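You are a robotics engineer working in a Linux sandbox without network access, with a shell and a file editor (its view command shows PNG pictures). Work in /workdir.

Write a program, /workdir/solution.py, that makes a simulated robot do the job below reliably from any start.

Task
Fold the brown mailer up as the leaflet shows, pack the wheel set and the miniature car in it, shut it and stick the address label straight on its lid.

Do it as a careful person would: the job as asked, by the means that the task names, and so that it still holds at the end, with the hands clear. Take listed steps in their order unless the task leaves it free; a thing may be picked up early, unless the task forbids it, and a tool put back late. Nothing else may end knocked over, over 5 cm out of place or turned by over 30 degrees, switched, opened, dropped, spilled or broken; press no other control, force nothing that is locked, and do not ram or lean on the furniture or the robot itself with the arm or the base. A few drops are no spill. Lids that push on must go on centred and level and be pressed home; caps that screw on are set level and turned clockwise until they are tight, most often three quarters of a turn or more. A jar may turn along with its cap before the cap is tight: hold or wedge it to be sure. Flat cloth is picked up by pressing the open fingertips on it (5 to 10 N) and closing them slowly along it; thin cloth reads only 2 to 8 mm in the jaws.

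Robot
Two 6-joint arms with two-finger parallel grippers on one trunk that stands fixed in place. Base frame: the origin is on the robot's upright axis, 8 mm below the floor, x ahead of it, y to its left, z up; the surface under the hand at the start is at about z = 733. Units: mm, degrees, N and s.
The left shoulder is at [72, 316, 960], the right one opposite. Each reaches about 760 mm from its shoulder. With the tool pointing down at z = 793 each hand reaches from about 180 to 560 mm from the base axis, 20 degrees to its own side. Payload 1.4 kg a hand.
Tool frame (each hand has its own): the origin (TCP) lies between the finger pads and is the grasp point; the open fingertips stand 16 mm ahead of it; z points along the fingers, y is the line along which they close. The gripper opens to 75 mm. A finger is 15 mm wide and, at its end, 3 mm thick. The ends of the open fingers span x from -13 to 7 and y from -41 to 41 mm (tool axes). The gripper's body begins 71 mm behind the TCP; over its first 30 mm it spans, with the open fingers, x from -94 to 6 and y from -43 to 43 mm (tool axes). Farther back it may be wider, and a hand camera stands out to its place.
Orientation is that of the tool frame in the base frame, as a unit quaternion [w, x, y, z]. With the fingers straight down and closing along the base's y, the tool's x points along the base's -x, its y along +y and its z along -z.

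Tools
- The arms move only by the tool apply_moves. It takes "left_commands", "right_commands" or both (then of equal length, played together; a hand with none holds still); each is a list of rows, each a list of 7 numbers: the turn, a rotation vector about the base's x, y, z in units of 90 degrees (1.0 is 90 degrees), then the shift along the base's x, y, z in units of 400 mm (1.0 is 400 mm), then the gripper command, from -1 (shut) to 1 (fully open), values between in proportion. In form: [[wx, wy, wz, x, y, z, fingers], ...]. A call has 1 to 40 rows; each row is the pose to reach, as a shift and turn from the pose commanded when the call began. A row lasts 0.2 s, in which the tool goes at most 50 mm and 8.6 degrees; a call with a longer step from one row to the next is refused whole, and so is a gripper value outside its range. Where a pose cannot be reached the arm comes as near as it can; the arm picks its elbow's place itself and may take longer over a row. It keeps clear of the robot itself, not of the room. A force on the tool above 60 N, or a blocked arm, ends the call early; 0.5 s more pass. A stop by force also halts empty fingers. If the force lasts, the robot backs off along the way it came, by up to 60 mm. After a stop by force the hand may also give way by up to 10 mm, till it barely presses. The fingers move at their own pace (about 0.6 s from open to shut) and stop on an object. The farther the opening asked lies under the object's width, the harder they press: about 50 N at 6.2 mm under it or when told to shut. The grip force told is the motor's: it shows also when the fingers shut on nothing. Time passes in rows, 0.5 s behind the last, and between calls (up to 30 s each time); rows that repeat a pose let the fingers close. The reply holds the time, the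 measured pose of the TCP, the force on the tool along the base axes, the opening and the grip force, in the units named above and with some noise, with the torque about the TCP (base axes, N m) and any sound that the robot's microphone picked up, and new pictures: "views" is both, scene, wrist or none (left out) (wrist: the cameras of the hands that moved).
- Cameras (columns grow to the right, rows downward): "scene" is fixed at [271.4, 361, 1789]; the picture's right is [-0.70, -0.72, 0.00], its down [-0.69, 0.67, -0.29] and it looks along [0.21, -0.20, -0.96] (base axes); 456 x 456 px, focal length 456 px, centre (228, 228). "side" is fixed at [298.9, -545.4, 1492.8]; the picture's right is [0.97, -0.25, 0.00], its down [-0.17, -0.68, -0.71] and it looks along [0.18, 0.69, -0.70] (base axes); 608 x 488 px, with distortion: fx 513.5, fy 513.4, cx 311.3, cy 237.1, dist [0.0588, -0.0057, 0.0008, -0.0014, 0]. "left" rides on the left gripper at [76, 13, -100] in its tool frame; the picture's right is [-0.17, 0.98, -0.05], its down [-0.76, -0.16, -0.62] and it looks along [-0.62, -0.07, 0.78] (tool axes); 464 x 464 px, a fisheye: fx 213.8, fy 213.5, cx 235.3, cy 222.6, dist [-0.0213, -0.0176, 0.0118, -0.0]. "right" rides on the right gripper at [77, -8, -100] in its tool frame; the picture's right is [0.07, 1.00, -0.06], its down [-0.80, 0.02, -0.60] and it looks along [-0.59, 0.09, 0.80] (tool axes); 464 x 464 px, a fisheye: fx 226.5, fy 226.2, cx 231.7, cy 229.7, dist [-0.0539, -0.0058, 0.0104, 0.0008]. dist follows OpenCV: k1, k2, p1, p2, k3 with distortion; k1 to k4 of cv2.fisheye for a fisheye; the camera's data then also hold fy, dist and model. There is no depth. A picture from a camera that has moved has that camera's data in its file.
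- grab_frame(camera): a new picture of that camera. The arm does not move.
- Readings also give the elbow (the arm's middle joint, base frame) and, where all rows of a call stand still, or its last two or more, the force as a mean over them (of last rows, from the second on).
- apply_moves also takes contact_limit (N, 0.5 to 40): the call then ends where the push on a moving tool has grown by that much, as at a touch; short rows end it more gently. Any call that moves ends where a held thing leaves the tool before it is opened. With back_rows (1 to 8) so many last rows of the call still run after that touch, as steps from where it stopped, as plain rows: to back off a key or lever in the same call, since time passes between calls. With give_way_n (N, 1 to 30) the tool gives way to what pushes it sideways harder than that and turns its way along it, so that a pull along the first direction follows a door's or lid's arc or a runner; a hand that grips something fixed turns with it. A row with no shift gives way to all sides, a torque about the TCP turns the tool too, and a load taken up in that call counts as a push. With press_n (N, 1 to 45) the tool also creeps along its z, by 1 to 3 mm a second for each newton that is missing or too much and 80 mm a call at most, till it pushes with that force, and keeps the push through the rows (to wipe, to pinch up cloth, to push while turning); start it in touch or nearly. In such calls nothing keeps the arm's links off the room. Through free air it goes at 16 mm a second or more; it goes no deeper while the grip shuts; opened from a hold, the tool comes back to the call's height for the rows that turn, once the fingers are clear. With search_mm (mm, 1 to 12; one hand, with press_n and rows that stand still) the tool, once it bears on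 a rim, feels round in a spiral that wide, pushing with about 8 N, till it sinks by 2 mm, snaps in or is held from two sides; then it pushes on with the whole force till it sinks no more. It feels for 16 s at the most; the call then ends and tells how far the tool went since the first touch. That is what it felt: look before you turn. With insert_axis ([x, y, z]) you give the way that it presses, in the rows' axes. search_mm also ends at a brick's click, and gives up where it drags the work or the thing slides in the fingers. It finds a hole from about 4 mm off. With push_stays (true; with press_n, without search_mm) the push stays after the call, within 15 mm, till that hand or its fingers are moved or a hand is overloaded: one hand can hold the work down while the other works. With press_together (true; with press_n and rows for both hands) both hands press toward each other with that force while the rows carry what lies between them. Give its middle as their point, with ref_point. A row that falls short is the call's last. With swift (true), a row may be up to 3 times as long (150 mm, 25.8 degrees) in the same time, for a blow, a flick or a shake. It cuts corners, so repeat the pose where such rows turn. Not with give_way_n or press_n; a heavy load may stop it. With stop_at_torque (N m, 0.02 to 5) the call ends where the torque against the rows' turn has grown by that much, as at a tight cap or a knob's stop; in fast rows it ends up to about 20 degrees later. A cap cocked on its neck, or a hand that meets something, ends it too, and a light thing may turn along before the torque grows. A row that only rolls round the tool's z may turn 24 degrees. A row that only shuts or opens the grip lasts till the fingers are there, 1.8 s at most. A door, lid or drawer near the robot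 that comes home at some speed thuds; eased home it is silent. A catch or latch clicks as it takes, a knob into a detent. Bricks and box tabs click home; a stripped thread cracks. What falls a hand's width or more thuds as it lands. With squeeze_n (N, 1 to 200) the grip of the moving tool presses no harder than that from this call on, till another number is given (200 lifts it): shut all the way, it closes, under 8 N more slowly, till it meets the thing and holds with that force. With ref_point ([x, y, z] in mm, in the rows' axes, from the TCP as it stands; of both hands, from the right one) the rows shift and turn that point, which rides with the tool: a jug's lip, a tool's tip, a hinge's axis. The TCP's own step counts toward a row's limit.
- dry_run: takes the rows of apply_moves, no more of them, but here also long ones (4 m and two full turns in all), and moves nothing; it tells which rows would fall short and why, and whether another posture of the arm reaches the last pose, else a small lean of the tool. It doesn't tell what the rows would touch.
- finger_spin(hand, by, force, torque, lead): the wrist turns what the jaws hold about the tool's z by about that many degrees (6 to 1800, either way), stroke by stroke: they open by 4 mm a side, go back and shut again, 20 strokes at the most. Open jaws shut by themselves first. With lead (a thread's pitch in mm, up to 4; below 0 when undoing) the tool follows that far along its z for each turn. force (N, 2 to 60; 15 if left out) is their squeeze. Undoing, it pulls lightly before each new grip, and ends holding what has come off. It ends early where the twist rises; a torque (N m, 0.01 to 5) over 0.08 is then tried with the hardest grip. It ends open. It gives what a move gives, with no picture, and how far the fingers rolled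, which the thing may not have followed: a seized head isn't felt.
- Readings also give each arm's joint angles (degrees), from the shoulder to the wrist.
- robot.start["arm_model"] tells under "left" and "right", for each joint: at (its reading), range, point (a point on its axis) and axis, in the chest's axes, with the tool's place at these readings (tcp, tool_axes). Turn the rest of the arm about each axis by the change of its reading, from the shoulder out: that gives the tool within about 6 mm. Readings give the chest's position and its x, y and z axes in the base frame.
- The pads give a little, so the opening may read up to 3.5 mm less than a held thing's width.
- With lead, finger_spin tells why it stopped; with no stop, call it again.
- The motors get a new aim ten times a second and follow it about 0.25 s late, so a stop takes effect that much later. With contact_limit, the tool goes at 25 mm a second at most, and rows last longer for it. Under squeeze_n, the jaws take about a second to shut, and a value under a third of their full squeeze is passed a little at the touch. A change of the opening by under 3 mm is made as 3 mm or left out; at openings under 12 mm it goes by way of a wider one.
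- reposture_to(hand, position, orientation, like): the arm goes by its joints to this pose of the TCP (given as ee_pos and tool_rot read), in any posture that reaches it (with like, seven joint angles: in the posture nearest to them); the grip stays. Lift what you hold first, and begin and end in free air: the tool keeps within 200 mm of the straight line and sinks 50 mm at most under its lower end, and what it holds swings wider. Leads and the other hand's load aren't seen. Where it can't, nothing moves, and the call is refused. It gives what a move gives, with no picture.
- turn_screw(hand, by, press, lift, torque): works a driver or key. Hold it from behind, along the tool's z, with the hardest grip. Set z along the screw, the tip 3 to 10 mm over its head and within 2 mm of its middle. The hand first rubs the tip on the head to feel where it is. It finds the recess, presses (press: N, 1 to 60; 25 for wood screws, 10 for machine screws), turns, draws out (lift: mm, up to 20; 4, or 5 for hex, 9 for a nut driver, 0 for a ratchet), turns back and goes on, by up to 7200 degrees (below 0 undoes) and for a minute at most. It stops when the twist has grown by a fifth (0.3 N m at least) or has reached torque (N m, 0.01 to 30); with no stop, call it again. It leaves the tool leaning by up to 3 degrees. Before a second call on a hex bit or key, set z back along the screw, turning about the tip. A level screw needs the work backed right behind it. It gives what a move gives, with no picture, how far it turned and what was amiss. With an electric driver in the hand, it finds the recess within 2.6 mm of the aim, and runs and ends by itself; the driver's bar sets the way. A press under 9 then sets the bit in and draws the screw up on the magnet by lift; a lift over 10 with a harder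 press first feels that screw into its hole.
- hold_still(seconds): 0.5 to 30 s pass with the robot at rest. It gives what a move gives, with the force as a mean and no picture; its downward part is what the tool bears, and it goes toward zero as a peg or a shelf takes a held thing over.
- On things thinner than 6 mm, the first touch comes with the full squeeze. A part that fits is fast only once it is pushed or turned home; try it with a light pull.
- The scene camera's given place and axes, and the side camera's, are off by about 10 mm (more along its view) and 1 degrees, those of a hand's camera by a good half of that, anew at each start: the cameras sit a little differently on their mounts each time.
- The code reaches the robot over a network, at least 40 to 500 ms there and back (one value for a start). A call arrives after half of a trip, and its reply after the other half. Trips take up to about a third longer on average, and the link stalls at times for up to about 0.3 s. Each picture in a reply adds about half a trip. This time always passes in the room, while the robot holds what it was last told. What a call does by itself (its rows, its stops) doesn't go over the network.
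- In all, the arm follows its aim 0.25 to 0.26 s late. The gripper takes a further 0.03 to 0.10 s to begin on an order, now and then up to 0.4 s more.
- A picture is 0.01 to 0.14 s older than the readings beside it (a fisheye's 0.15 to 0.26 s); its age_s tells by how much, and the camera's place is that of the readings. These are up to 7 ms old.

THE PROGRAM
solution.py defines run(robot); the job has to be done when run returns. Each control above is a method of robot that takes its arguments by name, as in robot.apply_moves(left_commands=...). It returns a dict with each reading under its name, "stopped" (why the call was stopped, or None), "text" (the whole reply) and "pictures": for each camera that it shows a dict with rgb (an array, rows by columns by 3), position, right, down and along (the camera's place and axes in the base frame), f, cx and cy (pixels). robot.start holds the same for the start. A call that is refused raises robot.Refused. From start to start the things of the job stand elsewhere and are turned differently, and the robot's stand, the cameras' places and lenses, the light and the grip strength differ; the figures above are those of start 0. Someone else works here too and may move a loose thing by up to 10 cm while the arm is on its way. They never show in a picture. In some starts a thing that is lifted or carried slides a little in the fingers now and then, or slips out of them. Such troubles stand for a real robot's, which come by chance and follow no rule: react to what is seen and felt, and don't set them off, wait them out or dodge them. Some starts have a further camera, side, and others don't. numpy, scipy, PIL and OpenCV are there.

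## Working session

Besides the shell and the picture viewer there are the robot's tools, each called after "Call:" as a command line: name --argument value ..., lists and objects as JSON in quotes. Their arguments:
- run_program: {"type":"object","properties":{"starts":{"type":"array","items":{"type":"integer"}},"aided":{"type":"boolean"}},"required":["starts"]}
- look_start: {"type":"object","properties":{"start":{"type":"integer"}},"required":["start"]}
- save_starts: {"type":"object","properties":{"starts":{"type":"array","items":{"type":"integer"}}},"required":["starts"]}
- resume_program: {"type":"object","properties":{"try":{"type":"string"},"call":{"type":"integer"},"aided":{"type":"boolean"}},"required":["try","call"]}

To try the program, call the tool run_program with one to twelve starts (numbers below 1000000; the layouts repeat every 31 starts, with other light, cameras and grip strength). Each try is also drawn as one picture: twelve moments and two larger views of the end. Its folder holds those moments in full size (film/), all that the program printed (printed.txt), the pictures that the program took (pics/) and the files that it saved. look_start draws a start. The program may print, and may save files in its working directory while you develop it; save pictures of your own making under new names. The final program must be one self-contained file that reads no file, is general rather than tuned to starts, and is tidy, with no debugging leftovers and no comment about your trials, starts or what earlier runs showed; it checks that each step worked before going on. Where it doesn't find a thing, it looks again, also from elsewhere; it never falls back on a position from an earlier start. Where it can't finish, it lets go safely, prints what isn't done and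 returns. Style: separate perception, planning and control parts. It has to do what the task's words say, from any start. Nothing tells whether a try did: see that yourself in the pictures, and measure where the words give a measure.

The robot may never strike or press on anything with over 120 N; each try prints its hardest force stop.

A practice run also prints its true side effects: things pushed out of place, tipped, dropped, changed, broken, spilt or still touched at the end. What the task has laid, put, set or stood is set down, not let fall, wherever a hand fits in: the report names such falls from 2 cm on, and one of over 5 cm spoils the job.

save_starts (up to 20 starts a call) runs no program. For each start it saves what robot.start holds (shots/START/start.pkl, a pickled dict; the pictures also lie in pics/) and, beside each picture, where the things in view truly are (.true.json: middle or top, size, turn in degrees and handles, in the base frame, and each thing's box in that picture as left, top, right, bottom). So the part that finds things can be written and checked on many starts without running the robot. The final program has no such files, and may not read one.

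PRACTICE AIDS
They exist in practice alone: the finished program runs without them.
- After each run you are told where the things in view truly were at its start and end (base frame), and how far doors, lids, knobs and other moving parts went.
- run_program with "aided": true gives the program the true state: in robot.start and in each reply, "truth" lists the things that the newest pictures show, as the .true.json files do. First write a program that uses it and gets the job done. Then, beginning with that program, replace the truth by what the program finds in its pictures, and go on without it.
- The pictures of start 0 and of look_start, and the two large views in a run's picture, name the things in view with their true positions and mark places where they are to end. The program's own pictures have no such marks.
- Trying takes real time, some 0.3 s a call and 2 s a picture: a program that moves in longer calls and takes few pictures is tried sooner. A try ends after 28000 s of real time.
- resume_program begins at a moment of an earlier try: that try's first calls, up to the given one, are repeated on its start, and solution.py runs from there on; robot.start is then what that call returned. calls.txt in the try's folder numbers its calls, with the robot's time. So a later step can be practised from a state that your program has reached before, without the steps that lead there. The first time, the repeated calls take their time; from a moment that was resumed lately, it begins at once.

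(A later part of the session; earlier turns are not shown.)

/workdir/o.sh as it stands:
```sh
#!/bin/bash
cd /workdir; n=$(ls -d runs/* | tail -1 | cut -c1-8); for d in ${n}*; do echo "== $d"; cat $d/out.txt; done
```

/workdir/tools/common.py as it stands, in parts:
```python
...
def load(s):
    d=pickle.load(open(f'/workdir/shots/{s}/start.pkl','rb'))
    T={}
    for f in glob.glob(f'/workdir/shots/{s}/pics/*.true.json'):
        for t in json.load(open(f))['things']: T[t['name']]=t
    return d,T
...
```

```bash
cd /workdir; ./o.sh
```

```text
== runs/008_start8
MARGIN right -2.042095067021293
#1 ['right hand out of reach, approached as far as the arm can: row 5 (row 5: joint 4 at its end (1 is at the shoulder); short by 10.0 mm and 0.0 degrees)']
#3 hold tip [ 40.3 -27.9  -2.6] err [ 0.4 -7.9 -5.1] F [ -2.    0.9 -36.8] w 0.0 box [442, -12, 719] -100 t0 
MARGIN left -2.7971092882327753
#4 ['left hand out of reach, approached as far as the arm can: row 2 (row 2: joint 4 at its end (1 is at the shoulder); short by 11.0 mm and 0.0 degrees)']
#5 down tip [-176.3 -144.7  222.9] err [-39.3 -62.7 223.9] F [0.3 2.4 0.7] w 0.0 box [442, -12, 719] -100 t0 
#6 lift tip [-159.1 -143.   265.1] err [-42.9 -61.  225.2] F [1.4 3.4 3.1] w 0.0 box [442, -12, 719] -100 t0 
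#7 released tip [-193.7 -144.2  224.5] err [-54.7 -62.  222.5] F [ 1.  -0.   0.6] w 0.0 box [442, -12, 719] -100 t0 
#8 swept tip [-108.9 -143.5  228.7] err [-56.8 -61.4 219.9] F [0.2 1.3 0. ] w 0.0 box [442, -12, 719] -100 t0 
#9 pressed tip [-117.7 -151.5  209.1] err [-66.8 -69.5 204.1] F [-0.1 -0.6 -0.9] w 0.0 box [442, -12, 719] -100 t0 
#10 released tip [-159.8 -142.7  253.1] err [-56.9 -60.7 223.5] F [-0.4 -2.2 -0.2] w 0.0 box [442, -12, 719] -100 t0 
#11 ['left hand out of reach, approached as far as the arm can: row 6 (row 6: joint 4 at its end (1 is at the shoulder); short by 10.0 mm and 0.0 degrees)']
#11 back tip [-169.8 -141.6  290.5] err [-69.8 -59.6 259.2] F [-0.5  0.9  1.5] w 0.0 box [442, -12, 719] -100 t0 
#12 ['left hand out of reach, approached as far as the arm can: row 2 (row 2: joint 4 at its end (1 is at the shoulder); short by 8.0 mm and 0.0 degrees)']
#12 released tip [-166.1 -141.   292.7] err [-106.8  -59.   267.8] F [-0.1  1.2  0.7] w 0.0 box [442, -12, 719] -100 t0 
#13 ['left hand out of reach, approached as far as the arm can: row 1 (row 1: joint 4 at its end (1 is at the shoulder); short by 7.0 mm and 0.0 degrees)']
#13 back flat tip [-169.9 -141.2  293.2] err [-50.  -59.2 291.2] F [ 0.3 -1.  -0.1] w 0.0 box [442, -12, 719] -100 t0 
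#14 ['left hand out of reach, approached as far as the arm can: row 1 (row 1: joint 4 at its end (1 is at the shoulder); short by 13.0 mm and 1.0 degrees)']
#14 released tip [-169.7 -140.4  293.5] err [-110.4  -58.3  268.6] F [-1.1  0.3  1.5] w 0.0 box [442, -12, 719] -100 t0 
#17 hold tip [ 39.5 132.9 -11.1] err [ -0.5  -7.3 -13.3] F [ -0.2   4.  -33.5] w 0.0 box [442, -12, 720] -100 t0 
MARGIN left -28.89716606485114
#18 ['left hand out of reach, approached as far as the arm can: row 1 (row 1: joint 4 at its end (1 is at the shoulder); short by 32.0 mm and 0.0 degrees)']
MARGIN left -26.394050871891736
#19 down tip [-121.4 -129.2  222. ] err [  11.6 -305.2  223. ] F [ 1.   1.  -0.2] w 0.0 box [442, -12, 720] -100 t0 
MARGIN left -29.16772694979039
#20 lift tip [-108.7 -146.1  271.7] err [  -2.2 -322.1  225.9] F [0.6 1.  1.3] w 0.0 box [442, -12, 720] -100 t0 
MARGIN left -26.938343917277916
#21 released tip [-153.9 -117.9  228.3] err [ -18.9 -293.9  226.3] F [-0.7 -0.1 -0.7] w 0.0 box [442, -12, 720] -100 t0 
#24 hold tip [ 72.7 -45.2  -1.6] err [  0.7 -10.1  -5.4] F [ -3.6   3.1 -36.5] w 0.0 box [442, -12, 719] -100 t0 
0 [  8.7  94.6 -43.  130.2  32.   -2.2]
30 [ 7.3 91.1  8.3 55.5 23.8 -5.4]
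60 [  5.6  61.8  76.5  -7.9  11.5 -10.7]
90 [  4.3  97.9  11.2 160.9   0.5 180. ]
120 [  3.3  75.9  66.6 127.4   6.6 150. ]
140 [  2.5  74.9  81.3 113.8   7.4 130. ]
MARGIN left -65.64064900786519
#25 ['left hand out of reach, approached as far as the arm can: row 4 (row 4: joint 4 at its end (1 is at the shoulder); short by 34.0 mm and 6.0 degrees)']
MARGIN left -63.181925305914405
#26 pinch tip [-127.8 -145.4  273.5] err [ -23.6 -321.9  256.6] F [-0.3  1.  -0.4] w 0.0 box [442, -12, 719] -100 t0 
MARGIN left -44.490458518728616
#27 swing tip [-130.8   -2.5  181.3] err [ -25.6 -166.4  125.1] F [-0.9 -0.2 -0.2] w 0.0 box [442, -12, 719] -100 t0 
MARGIN left -11.855177180313037
#28 swing tip [-133.4   36.1  114.3] err [ -26.7 -103.9   26.1] F [ 0.8 -3.3 -0.4] w 0.0 box [442, -12, 719] -100 t0 
#29 swing tip [-133.     5.5  138.1] err [ -25.1 -102.3   27.4] F [-0.8 -1.6  0.7] w 0.0 box [442, -12, 719] -100 t0 
#30 swing tip [-132.3  -19.4  151.8] err [-23.8 -99.4  31.6] F [ 1.6 -1.6  0.1] w 0.0 box [442, -12, 719] -100 t0 
MARGIN left -101.7991511332981
Traceback (most recent call last):
  File "solution.py", line 325, in run
    try: body(Tap(robot))
         ~~~~^^^^^^^^^^^^
  File "solution.py", line 393, in run
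    mv({LEFT:[W(75,p,22,0)]},SLOW); show('wing %d'%p)
    ~~^^^^^^^^^^^^^^^^^^^^^^^^^^^^
  File "solution.py", line 352, in mv
    return arms.move(paths,*a,**k)
           ~~~~~~~~~^^^^^^^^^^^^^^
  File "solution.py", line 261, in move
    reply = self.play(rows[first:first + MAX_ROWS], options)
  File "solution.py", line 288, in play
    reply = self.robot.apply_moves(**commands, **options)
  File "solution.py", line 315, in call
    r=getattr(s._r,name)(**kw); s.n+=1; s.last=r
Refused: row 2 steps farther than a row can; nothing moved
```

```bash
cd /workdir && ls && cat mk.sh o.sh && cat src/10_geometry.py src/20_arm.py
```

```text
__pycache__
cal_off.pkl
exp
mk.sh
o.sh
old
pics
runs
shots
solution.py
src
start0
tools
v
#!/bin/bash
cd /workdir; cat src/[0-9]*.py src/dev.py "$@" > solution.py; python3 -m py_compile solution.py
#!/bin/bash
cd /workdir; n=$(ls -d runs/* | tail -1 | cut -c1-8); for d in ${n}*; do echo "== $d"; cat $d/out.txt; done
import cv2
import numpy as np
from scipy.optimize import least_squares
from scipy.spatial.transform import Rotation

# =====================================================================================================
# Geometry
# =====================================================================================================

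X, Y, Z = np.eye(3)
LEFT, RIGHT = 'left', 'right'
HANDS = (LEFT, RIGHT)
SIDE = {LEFT: 1, RIGHT: -1}
OTHER = {LEFT: RIGHT, RIGHT: LEFT}


class Failure(Exception):
    """A step that could not be done."""


def vec(*values):
    return np.array(values, float)


def unit(v):
    v = np.asarray(v, float)
    return v / (np.linalg.norm(v, axis=-1, keepdims=True) + 1e-12)


def cos(degrees):
    return np.cos(np.radians(degrees))


def sin(degrees):
    return np.sin(np.radians(degrees))


def bearing(v):
    return np.degrees(np.arctan2(v[1], v[0]))


def wrap(degrees, period=360.0):
    return (degrees + period / 2) % period - period / 2


def turn(rotation_vector):
    """Rotation matrix of a rotation vector in degrees."""
    return cv2.Rodrigues(np.radians(np.asarray(rotation_vector, float)))[0]


def turn_vector(matrix):
    return np.degrees(Rotation.from_matrix(matrix).as_rotvec())


class Pose:
    """A rigid transform; `pose @ x` applies it to another pose or to points."""

    def __init__(self, p=(0, 0, 0), R=None):
        self.p = np.array(p, float)
        self.R = np.eye(3) if R is None else R

    def __matmul__(self, other):
        if isinstance(other, Pose):
            return Pose(self.R @ other.p + self.p, self.R @ other.R)
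        return np.asarray(other, float) @ self.R.T + self.p

    def inverse(self):
        return Pose(-self.R.T @ self.p, self.R.T)

    def shifted(self, by):
        return Pose(self.p + by, self.R)

    def toward(self, other, share):
        return Pose(self.p + share * (other.p - self.p), turn(share * turn_vector(other.R @ self.R.T)) @ self.R)

    def gap(self, other):
        """Distance and angle to another pose."""
        return np.linalg.norm(other.p - self.p), np.linalg.norm(turn_vector(other.R @ self.R.T))

    @property
    def yaw(self):
        return bearing(self.R[:, 0])


def level_pose(x, y, z, yaw):
    return Pose((x, y, z), turn(yaw * Z))


# =====================================================================================================
# Models: the arms
# =====================================================================================================

SHOULDER_OFFSET, UPPER_ARM, FOREARM, FOREARM_OFFSET, WRIST = 20.0, 264.1, 245.0, 59.9, 73.8
WRIST_TO_TCP = vec(44.0, 0, 166.5)
TCP_TO_TIP = vec(0, 0, 16.0)
JOINT_RANGE = np.array([[-148, 173], [-88, 118], [2, 175], [-88, 88], [2, 178], [-118, 118]], float)
STRETCHED_ELBOW = 20.0
OPEN = 75.0


def arm_foot(hand):
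    return vec(60, 300 * SIDE[hand], 960)


def arm_chain(hand, q):
    """Pose of the TCP, and a point and the axis of each joint, at the joint angles q."""
    s = SIDE[hand]
    r1 = turn(-s * q[0] * Z)
    r2, r3, r4 = (r1 @ turn(pitch * Y) for pitch in np.cumsum(q[1:4]))
    r5 = r4 @ turn(-s * (q[4] - 90) * X)
    r6 = r5 @ turn(-s * q[5] * Z)
    points = np.cumsum([arm_foot(hand), r1[:, 0] * SHOULDER_OFFSET, r2[:, 2] * UPPER_ARM,
                        r3 @ (-FOREARM_OFFSET, 0, FOREARM), r4[:, 2] * WRIST, np.zeros(3)], axis=0)
    axes = np.array([-s * Z, r1[:, 1], r1[:, 1], r1[:, 1], -s * r4[:, 0], -s * r5[:, 2]])
    return Pose(points[4] + r6 @ WRIST_TO_TCP, r6), points, axes


def arm_joints(hand, tcp):
    """Joint angles that give this pose of the TCP; an elbow angle under its range means too far."""
    s = SIDE[hand]
    wrist = tcp.p - tcp.R @ WRIST_TO_TCP - arm_foot(hand)
    yaw = np.arctan2(wrist[1], wrist[0])
    m = turn(-np.degrees(yaw) * Z) @ tcp.R
    pitch = np.arctan2(m[0, 2], m[2, 2]) % (2 * np.pi)
    out = np.hypot(wrist[0], wrist[1]) - SHOULDER_OFFSET - WRIST * np.sin(pitch)
    up = wrist[2] - WRIST * np.cos(pitch)
    fore = np.hypot(FOREARM, FOREARM_OFFSET)
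    stretch = (out ** 2 + up ** 2 - UPPER_ARM ** 2 - fore ** 2) / (2 * UPPER_ARM * fore)
    bend = np.arccos(np.clip(stretch, -1, 1))
    shoulder = np.arctan2(out, up) - np.arctan2(fore * np.sin(bend), UPPER_ARM + fore * np.cos(bend))
    elbow = bend + np.arctan2(FOREARM_OFFSET, FOREARM) - max(stretch - 1, 0)
    return np.degrees([-s * yaw, shoulder, elbow, pitch - shoulder - elbow,
                       np.pi / 2 + s * np.arcsin(np.clip(m[1, 2], -1, 1)), -s * np.arctan2(m[1, 0], m[1, 1])])


def gravity_torques(hand, q):
    """Rough torque of the arm's own weight at each joint, N m."""
    tcp, points, axes = arm_chain(hand, q)
    centres = np.vstack([(points[1:4] + points[2:5]) / 2, points[4] + 20 * tcp.R[:, 2], points[4] + 85 * tcp.R[:, 2]])
    weights = vec(1.3, 1.0, 0.45, 0.4, 0.55) * 9.81e-3
    carried = np.arange(1, 6)[None, :] >= np.arange(6)[:, None]
    levers = ((centres[None] - points[:, None]) * (carried * weights)[..., None]).sum(axis=1)
    return levers[:, 0] * axes[:, 1] - levers[:, 1] * axes[:, 0]


class ArmErrors:
    """How an arm and its camera truly stand, against what its motors read."""

    OFFSET, SAG, PLAY, FOOT, LEAN, EYE = (slice(a, b) for a, b in ((0, 6), (6, 12), (12, 18), (18, 21), (21, 23), (23, 29)))
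    TYPICAL = np.r_[np.zeros(6), 0, 0.05, 0.05, 0.25, 0.1, 0, 0.13, 0.0, 0.0, 0.05, 0.07, 0.09, np.zeros(11)]
    SPREAD = np.r_[0.7, 0.7, 0.7, 2.5, 2.5, 2.5, 1e-3, 0.04, 0.06, 0.3, 0.4, 1e-3, np.full(6, 0.06),
                   6, 6, 6, 0.6, 0.6, 4, 4, 4, 0.35, 0.35, 0.35]

    def __init__(self, hand, values=None):
        self.hand = hand
        self.values = self.TYPICAL.copy() if values is None else values
        lean = turn(np.r_[self.values[self.LEAN], 0])
        self.foot = Pose(arm_foot(hand) - lean @ arm_foot(hand) + self.values[self.FOOT], lean)
        self.eye = Pose(self.values[self.EYE][:3], turn(self.values[self.EYE][3:]))

    def joint_errors(self, load, heading):
        return self.values[self.OFFSET] + self.values[self.SAG] * load - self.values[self.PLAY] * heading

    def true_tcp(self, q, heading, load=None):
        """True pose of the TCP at read joint angles; heading is the way each joint last moved."""
        load = gravity_torques(self.hand, q) if load is None else load
        return self.foot @ arm_chain(self.hand, q + self.joint_errors(load, heading))[0]

    def true_joints(self, tip):
        return arm_joints(self.hand, self.foot.inverse() @ tip @ Pose(-TCP_TO_TIP))

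    def joint_margin(self, tip):
        """Degrees that are left to the nearest joint limit with the fingertips at this pose."""
        q = self.true_joints(tip) - self.values[self.OFFSET]
        return min((q - JOINT_RANGE[:, 0]).min(), (JOINT_RANGE[:, 1] - q).min(), q[2] - STRETCHED_ELBOW)
```

```bash
cd /workdir && cat src/60_control.py src/dev.py && cat exp/e6.py
```

```text
# =====================================================================================================
# Control
# =====================================================================================================

ROW_TIME, MAX_ROWS = 0.2, 40
FAST, BRISK, SLOW, CREEP = 200.0, 100.0, 45.0, 20.0
JOINT_STIFFNESS = np.radians([78, 75, 78, 11, 10.5, 10])


class Step:
    """A waypoint: pose of the fingertips, opening (None keeps it) and the force that they are to exert."""

    def __init__(self, pose, grip=None, push=(0, 0, 0)):
        self.pose, self.grip, self.push = pose, grip, np.array(push, float)

    def toward(self, other, share):
        return Step(self.pose.toward(other.pose, share), self.grip + share * (other.grip - self.grip),
                    self.push + share * (other.push - self.push))


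class Hand:
    """One arm: what it was told and what it reads. Poses are those of the point between the fingertips."""

    def __init__(self, name, reply):
        self.name = name
        self.errors = ArmErrors(name)
        self.friction = vec(0.17, 0.32, 0.35, 0.3, 0.28, 0.22) * 0.7
        self.heading, self.torque = np.zeros(6), np.zeros(6)
        self.read(reply)
        self.step = Step(self.tip, min(self.width, OPEN))
        self.command = self.reading

    def read(self, reply):
        w, x, y, z = reply[self.name + '_tool_rot']
        self.reading = Pose(reply[self.name + '_ee_pos'], Rotation.from_quat([x, y, z, w]).as_matrix())
        self.q = arm_joints(self.name, self.reading)
        self.width = reply[self.name + '_grip_width']
        self.force = np.array(reply[self.name + '_contact_force'])

    def take_reading_as_aim(self):
        self.command = self.reading
        self.step = Step(self.tip, self.step.grip)

    @property
    def aim(self):
        return self.step.pose

    @property
    def tip(self):
        load = gravity_torques(self.name, self.q) - self.torque
        return self.errors.true_tcp(self.q, self.heading, load) @ Pose(TCP_TO_TIP)

    def row_to(self, step, origin):
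        """The row for a step: each joint is led by its friction and by the torque that the push needs."""
        q = self.errors.true_joints(step.pose)
        self.heading = np.clip(self.heading + (q - self.errors.true_joints(self.aim)) / 0.4, -1, 1)
        _, points, axes = arm_chain(self.name, q)
        self.torque = np.cross(axes, step.pose.p - points) @ step.push / 1000
        q = q - self.errors.joint_errors(gravity_torques(self.name, q) - self.torque, self.heading)
        self.step = step
        self.command = arm_chain(self.name, q + self.friction * self.heading + self.torque / JOINT_STIFFNESS)[0]
        row = np.r_[turn_vector(self.command.R @ origin.R.T) / 90, (self.command.p - origin.p) / 400,
                    np.clip(2 * step.grip / OPEN - 1, -1, 1)]
        return row.tolist()


class Arms:
    """Plays fingertip paths on one or both arms."""

    def __init__(self, robot):
        self.robot = robot
        self.hands = {name: Hand(name, robot.start) for name in HANDS}

    def __getitem__(self, name):
        return self.hands[name]

    def move(self, paths, speed=BRISK, rest=0, **options):
        """paths: for each hand a list of steps or poses; the lists are played in step."""
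        rows = self.sample(paths, speed, rest)
        views = options.pop('views', None)
        for first in range(0, len(rows), MAX_ROWS):
            if views and first + MAX_ROWS >= len(rows):
                options['views'] = views
            reply = self.play(rows[first:first + MAX_ROWS], options)
            if reply['stopped']:
                break
        return reply

    def sample(self, paths, speed, rest):
        now = {name: self[name].step for name in paths}
        rows = []
        for index in range(max(map(len, paths.values()))):
            goal, count = dict(now), 1
            for name, path in paths.items():
                if index < len(path):
                    step = path[index] if isinstance(path[index], Step) else Step(path[index])
                    goal[name] = Step(step.pose, now[name].grip if step.grip is None else step.grip, step.push)
                distance, angle = now[name].pose.gap(goal[name].pose)
                count = max(count, distance / (speed * ROW_TIME), angle / min(7.0, speed * ROW_TIME * 0.6),
                            np.linalg.norm(goal[name].push - now[name].push) / 5)
            count = int(np.ceil(count - 1e-6))
            rows += [{name: now[name].toward(goal[name], k / count) for name in paths} for k in range(1, count + 1)]
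            now = goal
        return rows + rows[-1:] * rest

    def play(self, rows, options):
        commands = {}
        for name in rows[0]:
            origin = self[name].command
            commands[name + '_commands'] = [self[name].row_to(row[name], origin) for row in rows]
        reply = self.robot.apply_moves(**commands, **options)
        for hand in self.hands.values():
            hand.read(reply)
        if reply['stopped']:
            for name in rows[0]:
                self[name].take_reading_as_aim()
        return reply


# ---- practice harness -------------------------------------------------------------------------------
import pickle, os, sys, time, io, contextlib, traceback
np.set_printoptions(precision=1, suppress=True, linewidth=220)
SHORT={'back wall':'B','front wall':'F','lid':'lid','tuck flap':'flap'}
for _n,_s in (('left','l'),('right','r')):
    SHORT.update({_n+' back ear':_s+'be',_n+' front ear':_s+'fe',_n+' outer wall':_s+'O',_n+' wall top':_s+'T',_n+' inner wall':_s+'I',_n+' lid wing':_s+'W'})
def truth_of(reply):
    T={t['name']:t for t in reply.get('truth',[])}
    ang={SHORT[n[13:]]:t['now'] for n,t in T.items() if 'now' in t and n[13:] in SHORT}
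    return T,ang
def truth_line(reply):
    T,ang=truth_of(reply); m=T.get('brown mailer')
    return ('box %s %.0f t%d '%([int(x) for x in m['centre']],m['yaw'],m.get('tilt',0)) if m else '')+' '.join('%s=%.0f'%(k,ang[k]) for k in SHORT.values() if abs(ang.get(k,0))>=1)
class Tap:
    def __init__(s,robot):
        s._r=robot; s.start=robot.start; s.Refused=robot.Refused; s.n=0; s.last=robot.start; s.f=open('calls.pkl','wb'); pickle.dump(('start',{},robot.start),s.f)
    def __getattr__(s,name):
        def call(**kw):
            r=getattr(s._r,name)(**kw); s.n+=1; s.last=r
            pickle.dump((name,kw,r),s.f); s.f.flush()
            if r.get('stopped'): print('#%d STOPPED'%s.n,r['stopped'])
            extra=[l for l in r['text'].split('\n') if not l.startswith(('t:','left_','right_','chest','left joints allow','right joints allow','taken'))]
            if extra: print('#%d'%s.n,extra)
            return r
        return call
def harness(body):
    def run(robot):
        with open('out.txt','w',buffering=1) as f, contextlib.redirect_stdout(f):
            try: body(Tap(robot))
            except Exception: traceback.print_exc(file=f)
    return run
def offline(arms,run):
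    cal=pickle.load(open('/workdir/cal_off.pkl','rb'))
    for h in HANDS:
        x=cal[(run,h)]; arms[h].errors=ArmErrors(h,np.r_[x[:6]+x[18:24]*[0,1,1,0,0,0],x[12:18],-x[24:30],x[30:33],x[42:44],x[6:12]]); arms[h].take_reading_as_aim()
def tool(p,x_dir,lean=(0,0,0)):
    x=unit(x_dir); return Pose(p,turn(lean)@np.array([x,np.cross(-Z,x),-Z]).T)
def true_box(reply):
    T,_=truth_of(reply); m=T['brown mailer']; a=[0];b=[m['centre'][0]+1j*m['centre'][1]]
    for k,v in {'back wall':53.5j,'front wall':-53.5j,'left outer wall':-88.3,'right outer wall':88.3}.items():
        t=T.get('brown mailer '+k)
        if t: a.append(v); b.append(t['pivot'][0]+1j*t['pivot'][1])
    a=np.array(a);b=np.array(b); yaw=m['yaw']
    if len(a)>2: yaw+=np.clip(wrap(np.degrees(np.angle(((b-b.mean())*np.conj(a-a.mean())).sum()))-yaw),-.5,.5)*.7
    c=(b-a*np.exp(1j*np.radians(yaw))).mean()
    return level_pose(c.real,c.imag,(m['centre'][2]+sum(m['foot_top_z']))/3,yaw)
@harness
def run(robot):
    arms=Arms(robot); box=true_box(robot.last); offline(arms,'004_start18' if box.p[2]>725 else '004_start8')
    def show(tag,h=LEFT): 
        b=true_box(robot.last); print('#%d'%robot.n,tag,'tip',b.inverse()@arms[h].tip.p,'err',b.R.T@(arms[h].tip.p-arms[h].aim.p),'F',-b.R.T@arms[h].force,'w',arms[h].width,truth_line(robot.last))
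    def mv(paths,*a,**k):
        for h,P in paths.items():
            m=min(arms[h].errors.joint_margin(getattr(s,'pose',s)) for s in P)
            if m<2: print('MARGIN',h,m)
        return arms.move(paths,*a,**k)
    def hold(p,xd,lean,F=30):
        b=true_box(robot.last); t=b@tool(p,xd,lean)
        mv({RIGHT:[arms[RIGHT].aim,arms[RIGHT].aim.shifted(30*Z)]},SLOW)
        mv({RIGHT:[Step(t.shifted(30*Z),0)]},FAST); mv({RIGHT:[t,Step(t,0,-F*Z)]},SLOW,rest=2); show('hold',RIGHT)
    def fold(o,e,L,xdir,top,lean=15,klen=57,side=(0,0,0),first=55):
        box=true_box(robot.last); o=vec(*o);e=vec(*e); N=4
        def T(r,w,fr=0,fw=0): 
            t=tool(o+e*r+w*Z,xdir,side); return Step(box@Pose(t.p,turn(np.cross(Z,e)*lean)@t.R),0,box.R@(e*fr+fw*Z))
        def F(a,r): return klen*0.0175*min(a,.42*a+7)/r
        mv({LEFT:[arms[LEFT].aim.shifted(60*Z),T(L+15,70)]},FAST,views='both'); mv({LEFT:[T(L+8,0),T(L+8,-1,0,-1.5),T(L+2,-1,-2,-1.5),T(L+2,-1,-N,-1)]},SLOW); show('down')
        mv({LEFT:[T(L*cos(a)+2.5,L*sin(a)-1,-N*cos(a)-F(a,L)*sin(a),F(a,L)*cos(a)-N*sin(a)*.7) for a in np.linspace(0,first,7)[1:]]},SLOW); show('lift')
        mv({LEFT:[T(L*cos(25)+6,L*sin(25)),T(L+10,L*.3),T(L+4,2)]},SLOW); show('released')
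        if not top: return T
        d=16; P=[]
        for a in np.arange(30,90-lean,10): P.append(T(L*cos(a)+4-d*sin(lean),L*sin(a)-d*cos(lean),-F(a,L)*sin(a)-1,F(a,L)*cos(a)))
        r=L-d
        for a in np.arange(95-lean,top+1,10): P.append(T(r*cos(a)+4*sin(a),r*sin(a)-3*cos(a),-F(a,r)*sin(a),F(a,r)*cos(a)))
        mv({LEFT:P},SLOW); show('swept')
        mv({LEFT:[T(-r,5,0,-8)]},SLOW,rest=2); show('pressed')
        mv({LEFT:[T(r*cos(a)+4*sin(a),r*sin(a)-3*cos(a)) for a in np.arange(170,50,-15)]},SLOW); show('released')
        return T
    hold((40,-20,2.5),(-1,-1,0),(0,20,0))
    T=fold((-85,-82,0),(-1,0,0),50,(0,-1,0),170)
    mv({LEFT:[T(30,75),T(-30,75),T(-25,35)]+[T(35*cos(a)-4*sin(a),35*sin(a)+3*cos(a)) for a in np.arange(100,44,-14)]},SLOW); show('back')
    mv({LEFT:[T(35*cos(a)-4*sin(a),35*sin(a)+3*cos(a)) for a in np.arange(60,131,14)]},SLOW); show('released')
    mv({LEFT:[T(35*cos(a)-4*sin(a),35*sin(a)+3*cos(a)) for a in np.arange(100,0,-14)]+[T(35,2,0,-8)]},SLOW); show('back flat')
    mv({LEFT:[T(35*cos(a)-4*sin(a),35*sin(a)+3*cos(a)) for a in np.arange(10,131,15)]},SLOW); show('released')
    hold((40,140,2.5),(-1,-1,0),(20,20,0))
    fold((-77,176,0),(-1,0,0),54,(0,-1,0),0,klen=92,side=(15,0,0),first=60)
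    hold((72,-35,3.5),(0,-1,0),(0,40,0))
    box=true_box(robot.last)
    def W(beta,phi,depth,grip,gamma=0):
        lid=Pose((0,53.5,0),turn(beta*X)); wing=lid@Pose((-77,123,0),turn(phi*Y))
        z=vec(cos(gamma),-sin(gamma),0); x=vec(-sin(gamma),-cos(gamma),0)
        return Step(box@wing@Pose((-54+depth,0,0),np.array([x,np.cross(z,x),z]).T),grip)
    for b,p in ((0,32),(30,25),(60,15),(90,5),(120,0),(140,0)): print(b,arms[LEFT].errors.true_joints(W(b,p,22,0).pose))
    mv({LEFT:[W(0,35,-25,22)]},BRISK); mv({LEFT:[W(0,32,22,18),W(0,32,22,0)]},SLOW,rest=2,views='both'); show('pinch')
    for b,p in ((20,28),(40,22),(60,15),(75,10)):
        mv({LEFT:[W(b-10,p+3,22,0),W(b,p,22,0)]},SLOW); show('swing')
    for p in (0,-15,-30,0):
        mv({LEFT:[W(75,p,22,0)]},SLOW); show('wing %d'%p)
    robot.grab_frame(camera='side')
    mv({LEFT:[W(60,10,22,0),W(40,15,22,0),W(40,15,22,25),W(40,15,-25,25)]},SLOW,views='both'); show('released')
```

View /workdir/start0/pics/000_scene.png

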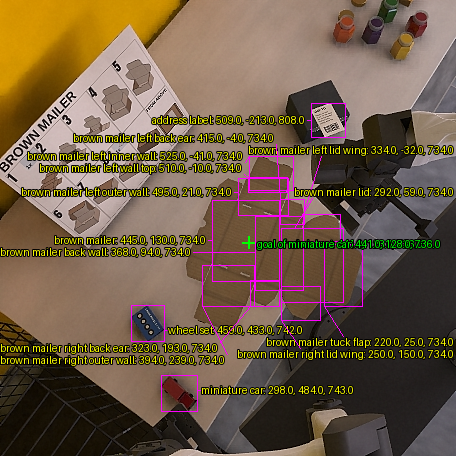

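```bash
cd /workdir && cat tools/common.py | head -50; ls shots/0; python3 - <<'E'
import json
t=json.load(open('shots/0/pics/000_scene.true.json')) if False else None
import glob
f=glob.glob('shots/0/**/*scene*.true.json',recursive=True)+glob.glob('shots/0/*scene*.true.json')
print(f)
t=json.load(open(f[0]))
for x in (t if isinstance(t,list) else t.get('things',t)): print(x)
E
```

```text
import json,glob,pickle,numpy as np,cv2
def load(s):
    d=pickle.load(open(f'/workdir/shots/{s}/start.pkl','rb'))
    T={}
    for f in glob.glob(f'/workdir/shots/{s}/pics/*.true.json'):
        for t in json.load(open(f))['things']: T[t['name']]=t
    return d,T
def project(p,P):
    P=np.asarray(P,float); sh=P.shape[:-1]
    Q=(P.reshape(-1,3)-np.array(p['position']))@np.array([p['right'],p['down'],p['along']]).T
    x,y,z=Q.T
    m=p.get('model'); f=p['f']; fy=p.get('fy',f)
    if m=='fisheye':
        r=np.hypot(x,y)+1e-9; th=np.arctan2(r,z); k=p['dist']
        td=th*(1+k[0]*th**2+k[1]*th**4+k[2]*th**6+k[3]*th**8)
        u,v=x/r*td,y/r*td
    else:
        u,v=x/z,y/z
        if m=='radial':
            k1,k2,p1,p2,k3=p['dist']; r2=u*u+v*v; g=1+k1*r2+k2*r2**2+k3*r2**3
            u,v=u*g+2*p1*u*v+p2*(r2+2*u*u),v*g+p1*(r2+2*v*v)+2*p2*u*v
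    return np.stack([u*f+p['cx'],v*fy+p['cy']],-1).reshape(sh+(2,))
def warp(p,P,interp=cv2.INTER_CUBIC):
    uv=(project(p,P)-0.5).astype(np.float32)
    return cv2.remap(np.ascontiguousarray(p['rgb'][...,::-1]),uv[...,0],uv[...,1],interp)
pics
start.pkl
['shots/0/pics/000_scene.true.json']
{'name': 'brown mailer', 'centre': [445.0, 130.0, 734.0], 'size': [176.0, 107.0, 3.0], 'yaw': 115.0, 'tilt': 0, 'foot_top_z': [733.0, 736.0], 'box': [212, 200, 279, 281]}
{'name': 'wheel set', 'centre': [459.0, 433.0, 742.0], 'size': [67.0, 44.0, 19.0], 'yaw': 173.0, 'tilt': 0, 'foot_top_z': [733.0, 751.0], 'box': [131, 305, 164, 341]}
{'name': 'brown mailer inside', 'top': [441.0, 128.0, 736.0], 'size': [132.0, 80.0], 'yaw': 115.0}
{'name': 'miniature car', 'centre': [298.0, 484.0, 743.0], 'size': [78.0, 33.0, 21.0], 'yaw': -175.0, 'tilt': 0, 'foot_top_z': [733.0, 753.0], 'box': [161, 375, 197, 411]}
{'name': 'address label', 'centre': [509.0, -213.0, 808.0], 'size': [54.0, 80.0, 0.0], 'yaw': -112.0, 'tilt': 0, 'foot_top_z': [807.0, 808.0], 'box': [311, 103, 345, 137]}
{'name': 'brown mailer tuck flap', 'centre': [220.0, 25.0, 734.0], 'handles': [[202.0, 17.0, 734.0]], 'moves': 'turns', 'axis': [-0.42, 0.91, 0.0], 'pivot': [245.0, 37.0, 734.0], 'now': -0.0, 'shut_open': [90.0, 0.0], 'box': [324, 244, 362, 306]}
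{'name': 'brown mailer left lid wing', 'centre': [334.0, -32.0, 734.0], 'handles': [[334.0, -57.0, 734.0]], 'moves': 'turns', 'axis': [-0.91, -0.42, 0.0], 'pivot': [326.0, -10.0, 734.0], 'now': 0.0, 'shut_open': [90.0, 0.0], 'box': [303, 214, 340, 241]}
{'name': 'brown mailer lid', 'centre': [292.0, 59.0, 734.0], 'moves': 'turns', 'axis': [-0.42, 0.91, 0.0], 'pivot': [339.0, 81.0, 734.0], 'now': -0.0, 'shut_open': [90.0, 0.0], 'box': [281, 228, 343, 302]}
{'name': 'brown mailer back wall', 'centre': [368.0, 94.0, 734.0], 'moves': 'turns', 'axis': [-0.42, 0.91, 0.0], 'pivot': [396.0, 108.0, 734.0], 'now': -0.0, 'shut_open': [90.0, 0.0], 'box': [255, 216, 303, 290]}
{'name': 'brown mailer left back ear', 'centre': [415.0, -4.0, 734.0], 'handles': [[426.0, -18.0, 734.0]], 'moves': 'turns', 'axis': [-0.91, -0.42, 0.0], 'pivot': [403.0, 17.0, 734.0], 'now': 0.0, 'shut_open': [90.0, 0.0], 'box': [280, 199, 304, 224]}
{'name': 'brown mailer right lid wing', 'centre': [250.0, 150.0, 734.0], 'handles': [[231.0, 166.0, 734.0]], 'moves': 'turns', 'axis': [0.91, 0.42, 0.0], 'pivot': [261.0, 130.0, 734.0], 'now': 0.0, 'shut_open': [90.0, 0.0], 'box': [281, 286, 320, 320]}
{'name': 'brown mailer right back ear', 'centre': [323.0, 193.0, 734.0], 'handles': [[319.0, 211.0, 734.0]], 'moves': 'turns', 'axis': [0.91, 0.42, 0.0], 'pivot': [331.0, 171.0, 734.0], 'now': 0.0, 'shut_open': [90.0, 0.0], 'box': [250, 280, 279, 306]}
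{'name': 'brown mailer left outer wall', 'centre': [495.0, 21.0, 734.0], 'moves': 'turns', 'axis': [-0.91, -0.42, 0.0], 'pivot': [482.0, 50.0, 734.0], 'now': -0.0, 'shut_open': [90.0, 0.0], 'box': [238, 178, 288, 215]}
{'name': 'brown mailer left wall top', 'centre': [510.0, -10.0, 734.0], 'moves': 'turns', 'axis': [-0.91, -0.42, 0.0], 'pivot': [509.0, -7.0, 734.0], 'now': 0.0, 'shut_open': [90.0, 0.0], 'box': [248, 177, 287, 192]}
{'name': 'brown mailer left inner wall', 'centre': [525.0, -41.0, 734.0], 'handles': [[534.0, -62.0, 734.0]], 'moves': 'turns', 'axis': [-0.91, -0.42, 0.0], 'pivot': [512.0, -13.0, 734.0], 'now': 0.0, 'shut_open': [90.0, 0.0], 'box': [249, 156, 293, 190]}
{'name': 'brown mailer right outer wall', 'centre': [394.0, 239.0, 734.0], 'moves': 'turns', 'axis': [0.91, 0.42, 0.0], 'pivot': [408.0, 210.0, 734.0], 'now': -0.0, 'shut_open': [90.0, 0.0], 'box': [202, 265, 254, 306]}
```

```bash
cd /workdir && ls v runs; cat tools/cal1.py
```

```text
runs:
003_start8
004_start18
004_start8
005_start18
006_start18
007_start18
008_start8

v:
a.png
b.png
blank_avg.png
c.png
exec(open('/workdir/src/base0.py').read()); exec(open('/workdir/src/kin0.py').read())
import sys; sys.path.insert(0,'/workdir/tools')
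from common import *; from mont import mont
from scipy.optimize import least_squares
HALF=[(12,-116.6),(85,-116.6),None,(85,-114),(110,-113),(135,-99),(135,-60),None,(88,-53.5),(151.4,-53.5),None,(153,-50),(220,-48),None,(220,-17),(220,17),None,(220,48),(153,50),None,(151.4,53.5),(88,53.5),None,(135,60),(135,99),(110,113),(92,113.7),None,(90,122),(100,127),(110,135),(120,146),(131,161),(131,192),(77,212),None,(72.5,222),(72.5,254),None,(50,276),(0,276)]
def samples(HALF,step=5):
    P=[];N=[]
    for a,b in zip(HALF[:-1],HALF[1:]):
        if a is None or b is None: continue
        a=np.array(a,float);b=np.array(b,float);L=np.linalg.norm(b-a); t=(b-a)/L
        if L<10: continue
        for f in np.linspace(3,L-3,max(2,int(L/step))):
            p=a+t*f
            if 80<p[0]<140 and 50<abs(p[1])<60: continue
            for s in (1,-1): P.append([s*p[0],p[1],1.5]);N.append([s*t[1],-t[0],0])
    return np.array(P),np.array(N)
def true_pose(T):
    T={t['name']:t for t in T}
    loc={'':(0,0),' back wall':(0,53.5),' front wall':(0,-53.5),' lid':(0,116.7),' tuck flap':(0,220.3)}
    for n,s in (('left',-1),('right',1)):
        loc.update({f' {n} back ear':(85*s,85.8),f' {n} front ear':(85*s,-85.8),f' {n} inner wall':(158.1*s,0),f' {n} outer wall':(88.3*s,0),f' {n} wall top':(151.4*s,0),f' {n} lid wing':(77*s,166.9)})
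    a=[];b=[]
    for k,v in loc.items():
        t=T.get('brown mailer'+k)
        if t: a.append(v); b.append(t.get('pivot',t['centre'])[:2])
    a=np.array(a)@[1,1j];b=np.array(b)@[1,1j]; r=((b-b.mean())*np.conj(a-a.mean())).sum(); r/=abs(r); c=b.mean()-r*a.mean()
    return np.array([c.real,c.imag,T['brown mailer']['centre'][2]]),Rz(np.angle(r))
def moved(p,x):
    q=dict(p); R=Rot.from_rotvec(np.radians(x[3:])).as_matrix(); q['position']=p['position']+x[:3]
    for k in ('right','down','along'): q[k]=R@p[k]
    return q
def samp(img,uv): 
    uv=(uv-0.5).astype(np.float32); return cv2.remap(img,uv[...,0],uv[...,1],cv2.INTER_LINEAR)
def fit(p,c,R,H=HALF):
    P,N=samples(H); Pw=P@R.T+c; Nw=N@R.T
    face=((p['position']-Pw)*Nw).sum(1)>0; Pw[face,2]-=3
    img=p['rgb'].astype(np.float32); L=np.log(cv2.GaussianBlur(img,(0,0),0.7)+4)
    F=np.dstack([L[...,0]-L[...,1],L[...,1]-L[...,2],L.mean(2)*0.2])
    g=np.array([[u,v,1.5] for u in range(-80,81,10) for v in range(-80,200,10)])@R.T+c
    f=samp(F,project(p,g)[None])[0]; f=f[f[:,0]>0.2]; card=np.median(f,0)
    D=np.linalg.norm(F-card,axis=2); M=np.clip((D-0.06)/0.1,0,1).astype(np.float32)
    dark=(F[...,2]<card[2]-0.02)&(F[...,1]<card[1]-.25)
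    x=np.zeros(6)
    for rad,sc in ((30,8),(20,4),(10,2),(5,1),(3,.5),(3,.4)):
        q=moved(p,x); uv=project(q,Pw); T=np.cross([0,0,1],Nw); t=project(q,Pw+T*.5)-uv; n=np.c_[t[:,1],-t[:,0]]; n/=np.linalg.norm(n,axis=1)[:,None]
        n*=np.sign(((project(q,Pw+Nw*.5)-uv)*n).sum(1))[:,None]
        o=np.arange(-rad-3,rad+3.01,0.5); pts=uv[:,None]+n[:,None]*o[None,:,None]
        m=samp(M,pts); k=np.r_[-np.ones(6),0,np.ones(6)]/6
        r=np.array([np.correlate(a,k,'valid') for a in m]); i=(r-0.004*abs(o[6:-6])).argmax(1); ok=r.max(1)>0.55
        off=o[6:-6][i]
        if rad<=3:
            G=samp(np.ascontiguousarray(img[...,1]+img[...,2]),uv[:,None]+n[:,None]*(off[:,None]+np.arange(-3.5,3.6,.5))[...,None])
            d=np.clip(np.diff(G,axis=1),0,None)**2; off=off+(d*np.arange(-3.25,3.3,.5)).sum(1)/(d.sum(1)+1e-6)
        e=uv+n*off[:,None]
        ok&=(samp(L[...,1].copy(),(e+3*n)[None])[0]>samp(L[...,1].copy(),(e-3*n)[None])[0]+.1)&(np.hypot(*(e-232).T)<215)
        if ok.sum()<30: return None
        s=least_squares(lambda x:np.r_[((project(moved(p,x),Pw[ok])-e[ok])*n[ok]).sum(1),x*[.02,.02,.02,.1,.1,.1]*sc],x,loss='cauchy',f_scale=sc)
        x=s.x
    r=s.fun[:-6]
    return dict(x=x,P=P[ok],Pw=Pw[ok],e=e[ok],n=n[ok],r=r,cam=moved(p,x),inl=(abs(r)<.7).sum(),idx=np.nonzero(ok)[0])
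if __name__=='__main__':
  for run in sys.argv[1:]:
    log=pickle.load(open(f'/workdir/runs/{run}/log.pkl','rb')); c,R=true_pose(log[0]['r']['truth']); out=[]
    for l in log:
        if l['tag'] in HANDS:
            h=l['tag']; r=l['r']; p=r['pictures'][h]; f=fit(p,c,R)
            if f is None: print('none'); continue
            x=f['x']; dR=Rot.from_rotvec(np.radians(x[3:])).as_matrix(); tcp=np.array(r[h+'_ee_pos']); Rt=quat_mat(r[h+'_tool_rot'])
            d=p['position']+x[:3]+dR@(tcp-p['position'])-tcp
            if len(out)%3==0: print(h[0],joints(r,h).round(0),'n',len(f['r']),f['inl'],'%.2f'%np.median(abs(f['r'])),'dTCP',d,'rot',x[3:],'tool',Rt.T@x[3:])
            f.update(h=h,q=joints(r,h),tcp=tcp,Rt=Rt,p=p,c=c,R=R,w=r[h+'_grip_width']); out.append(f)
    pickle.dump(out,open(f'/workdir/runs/{run}/fits.pkl','wb'))
```

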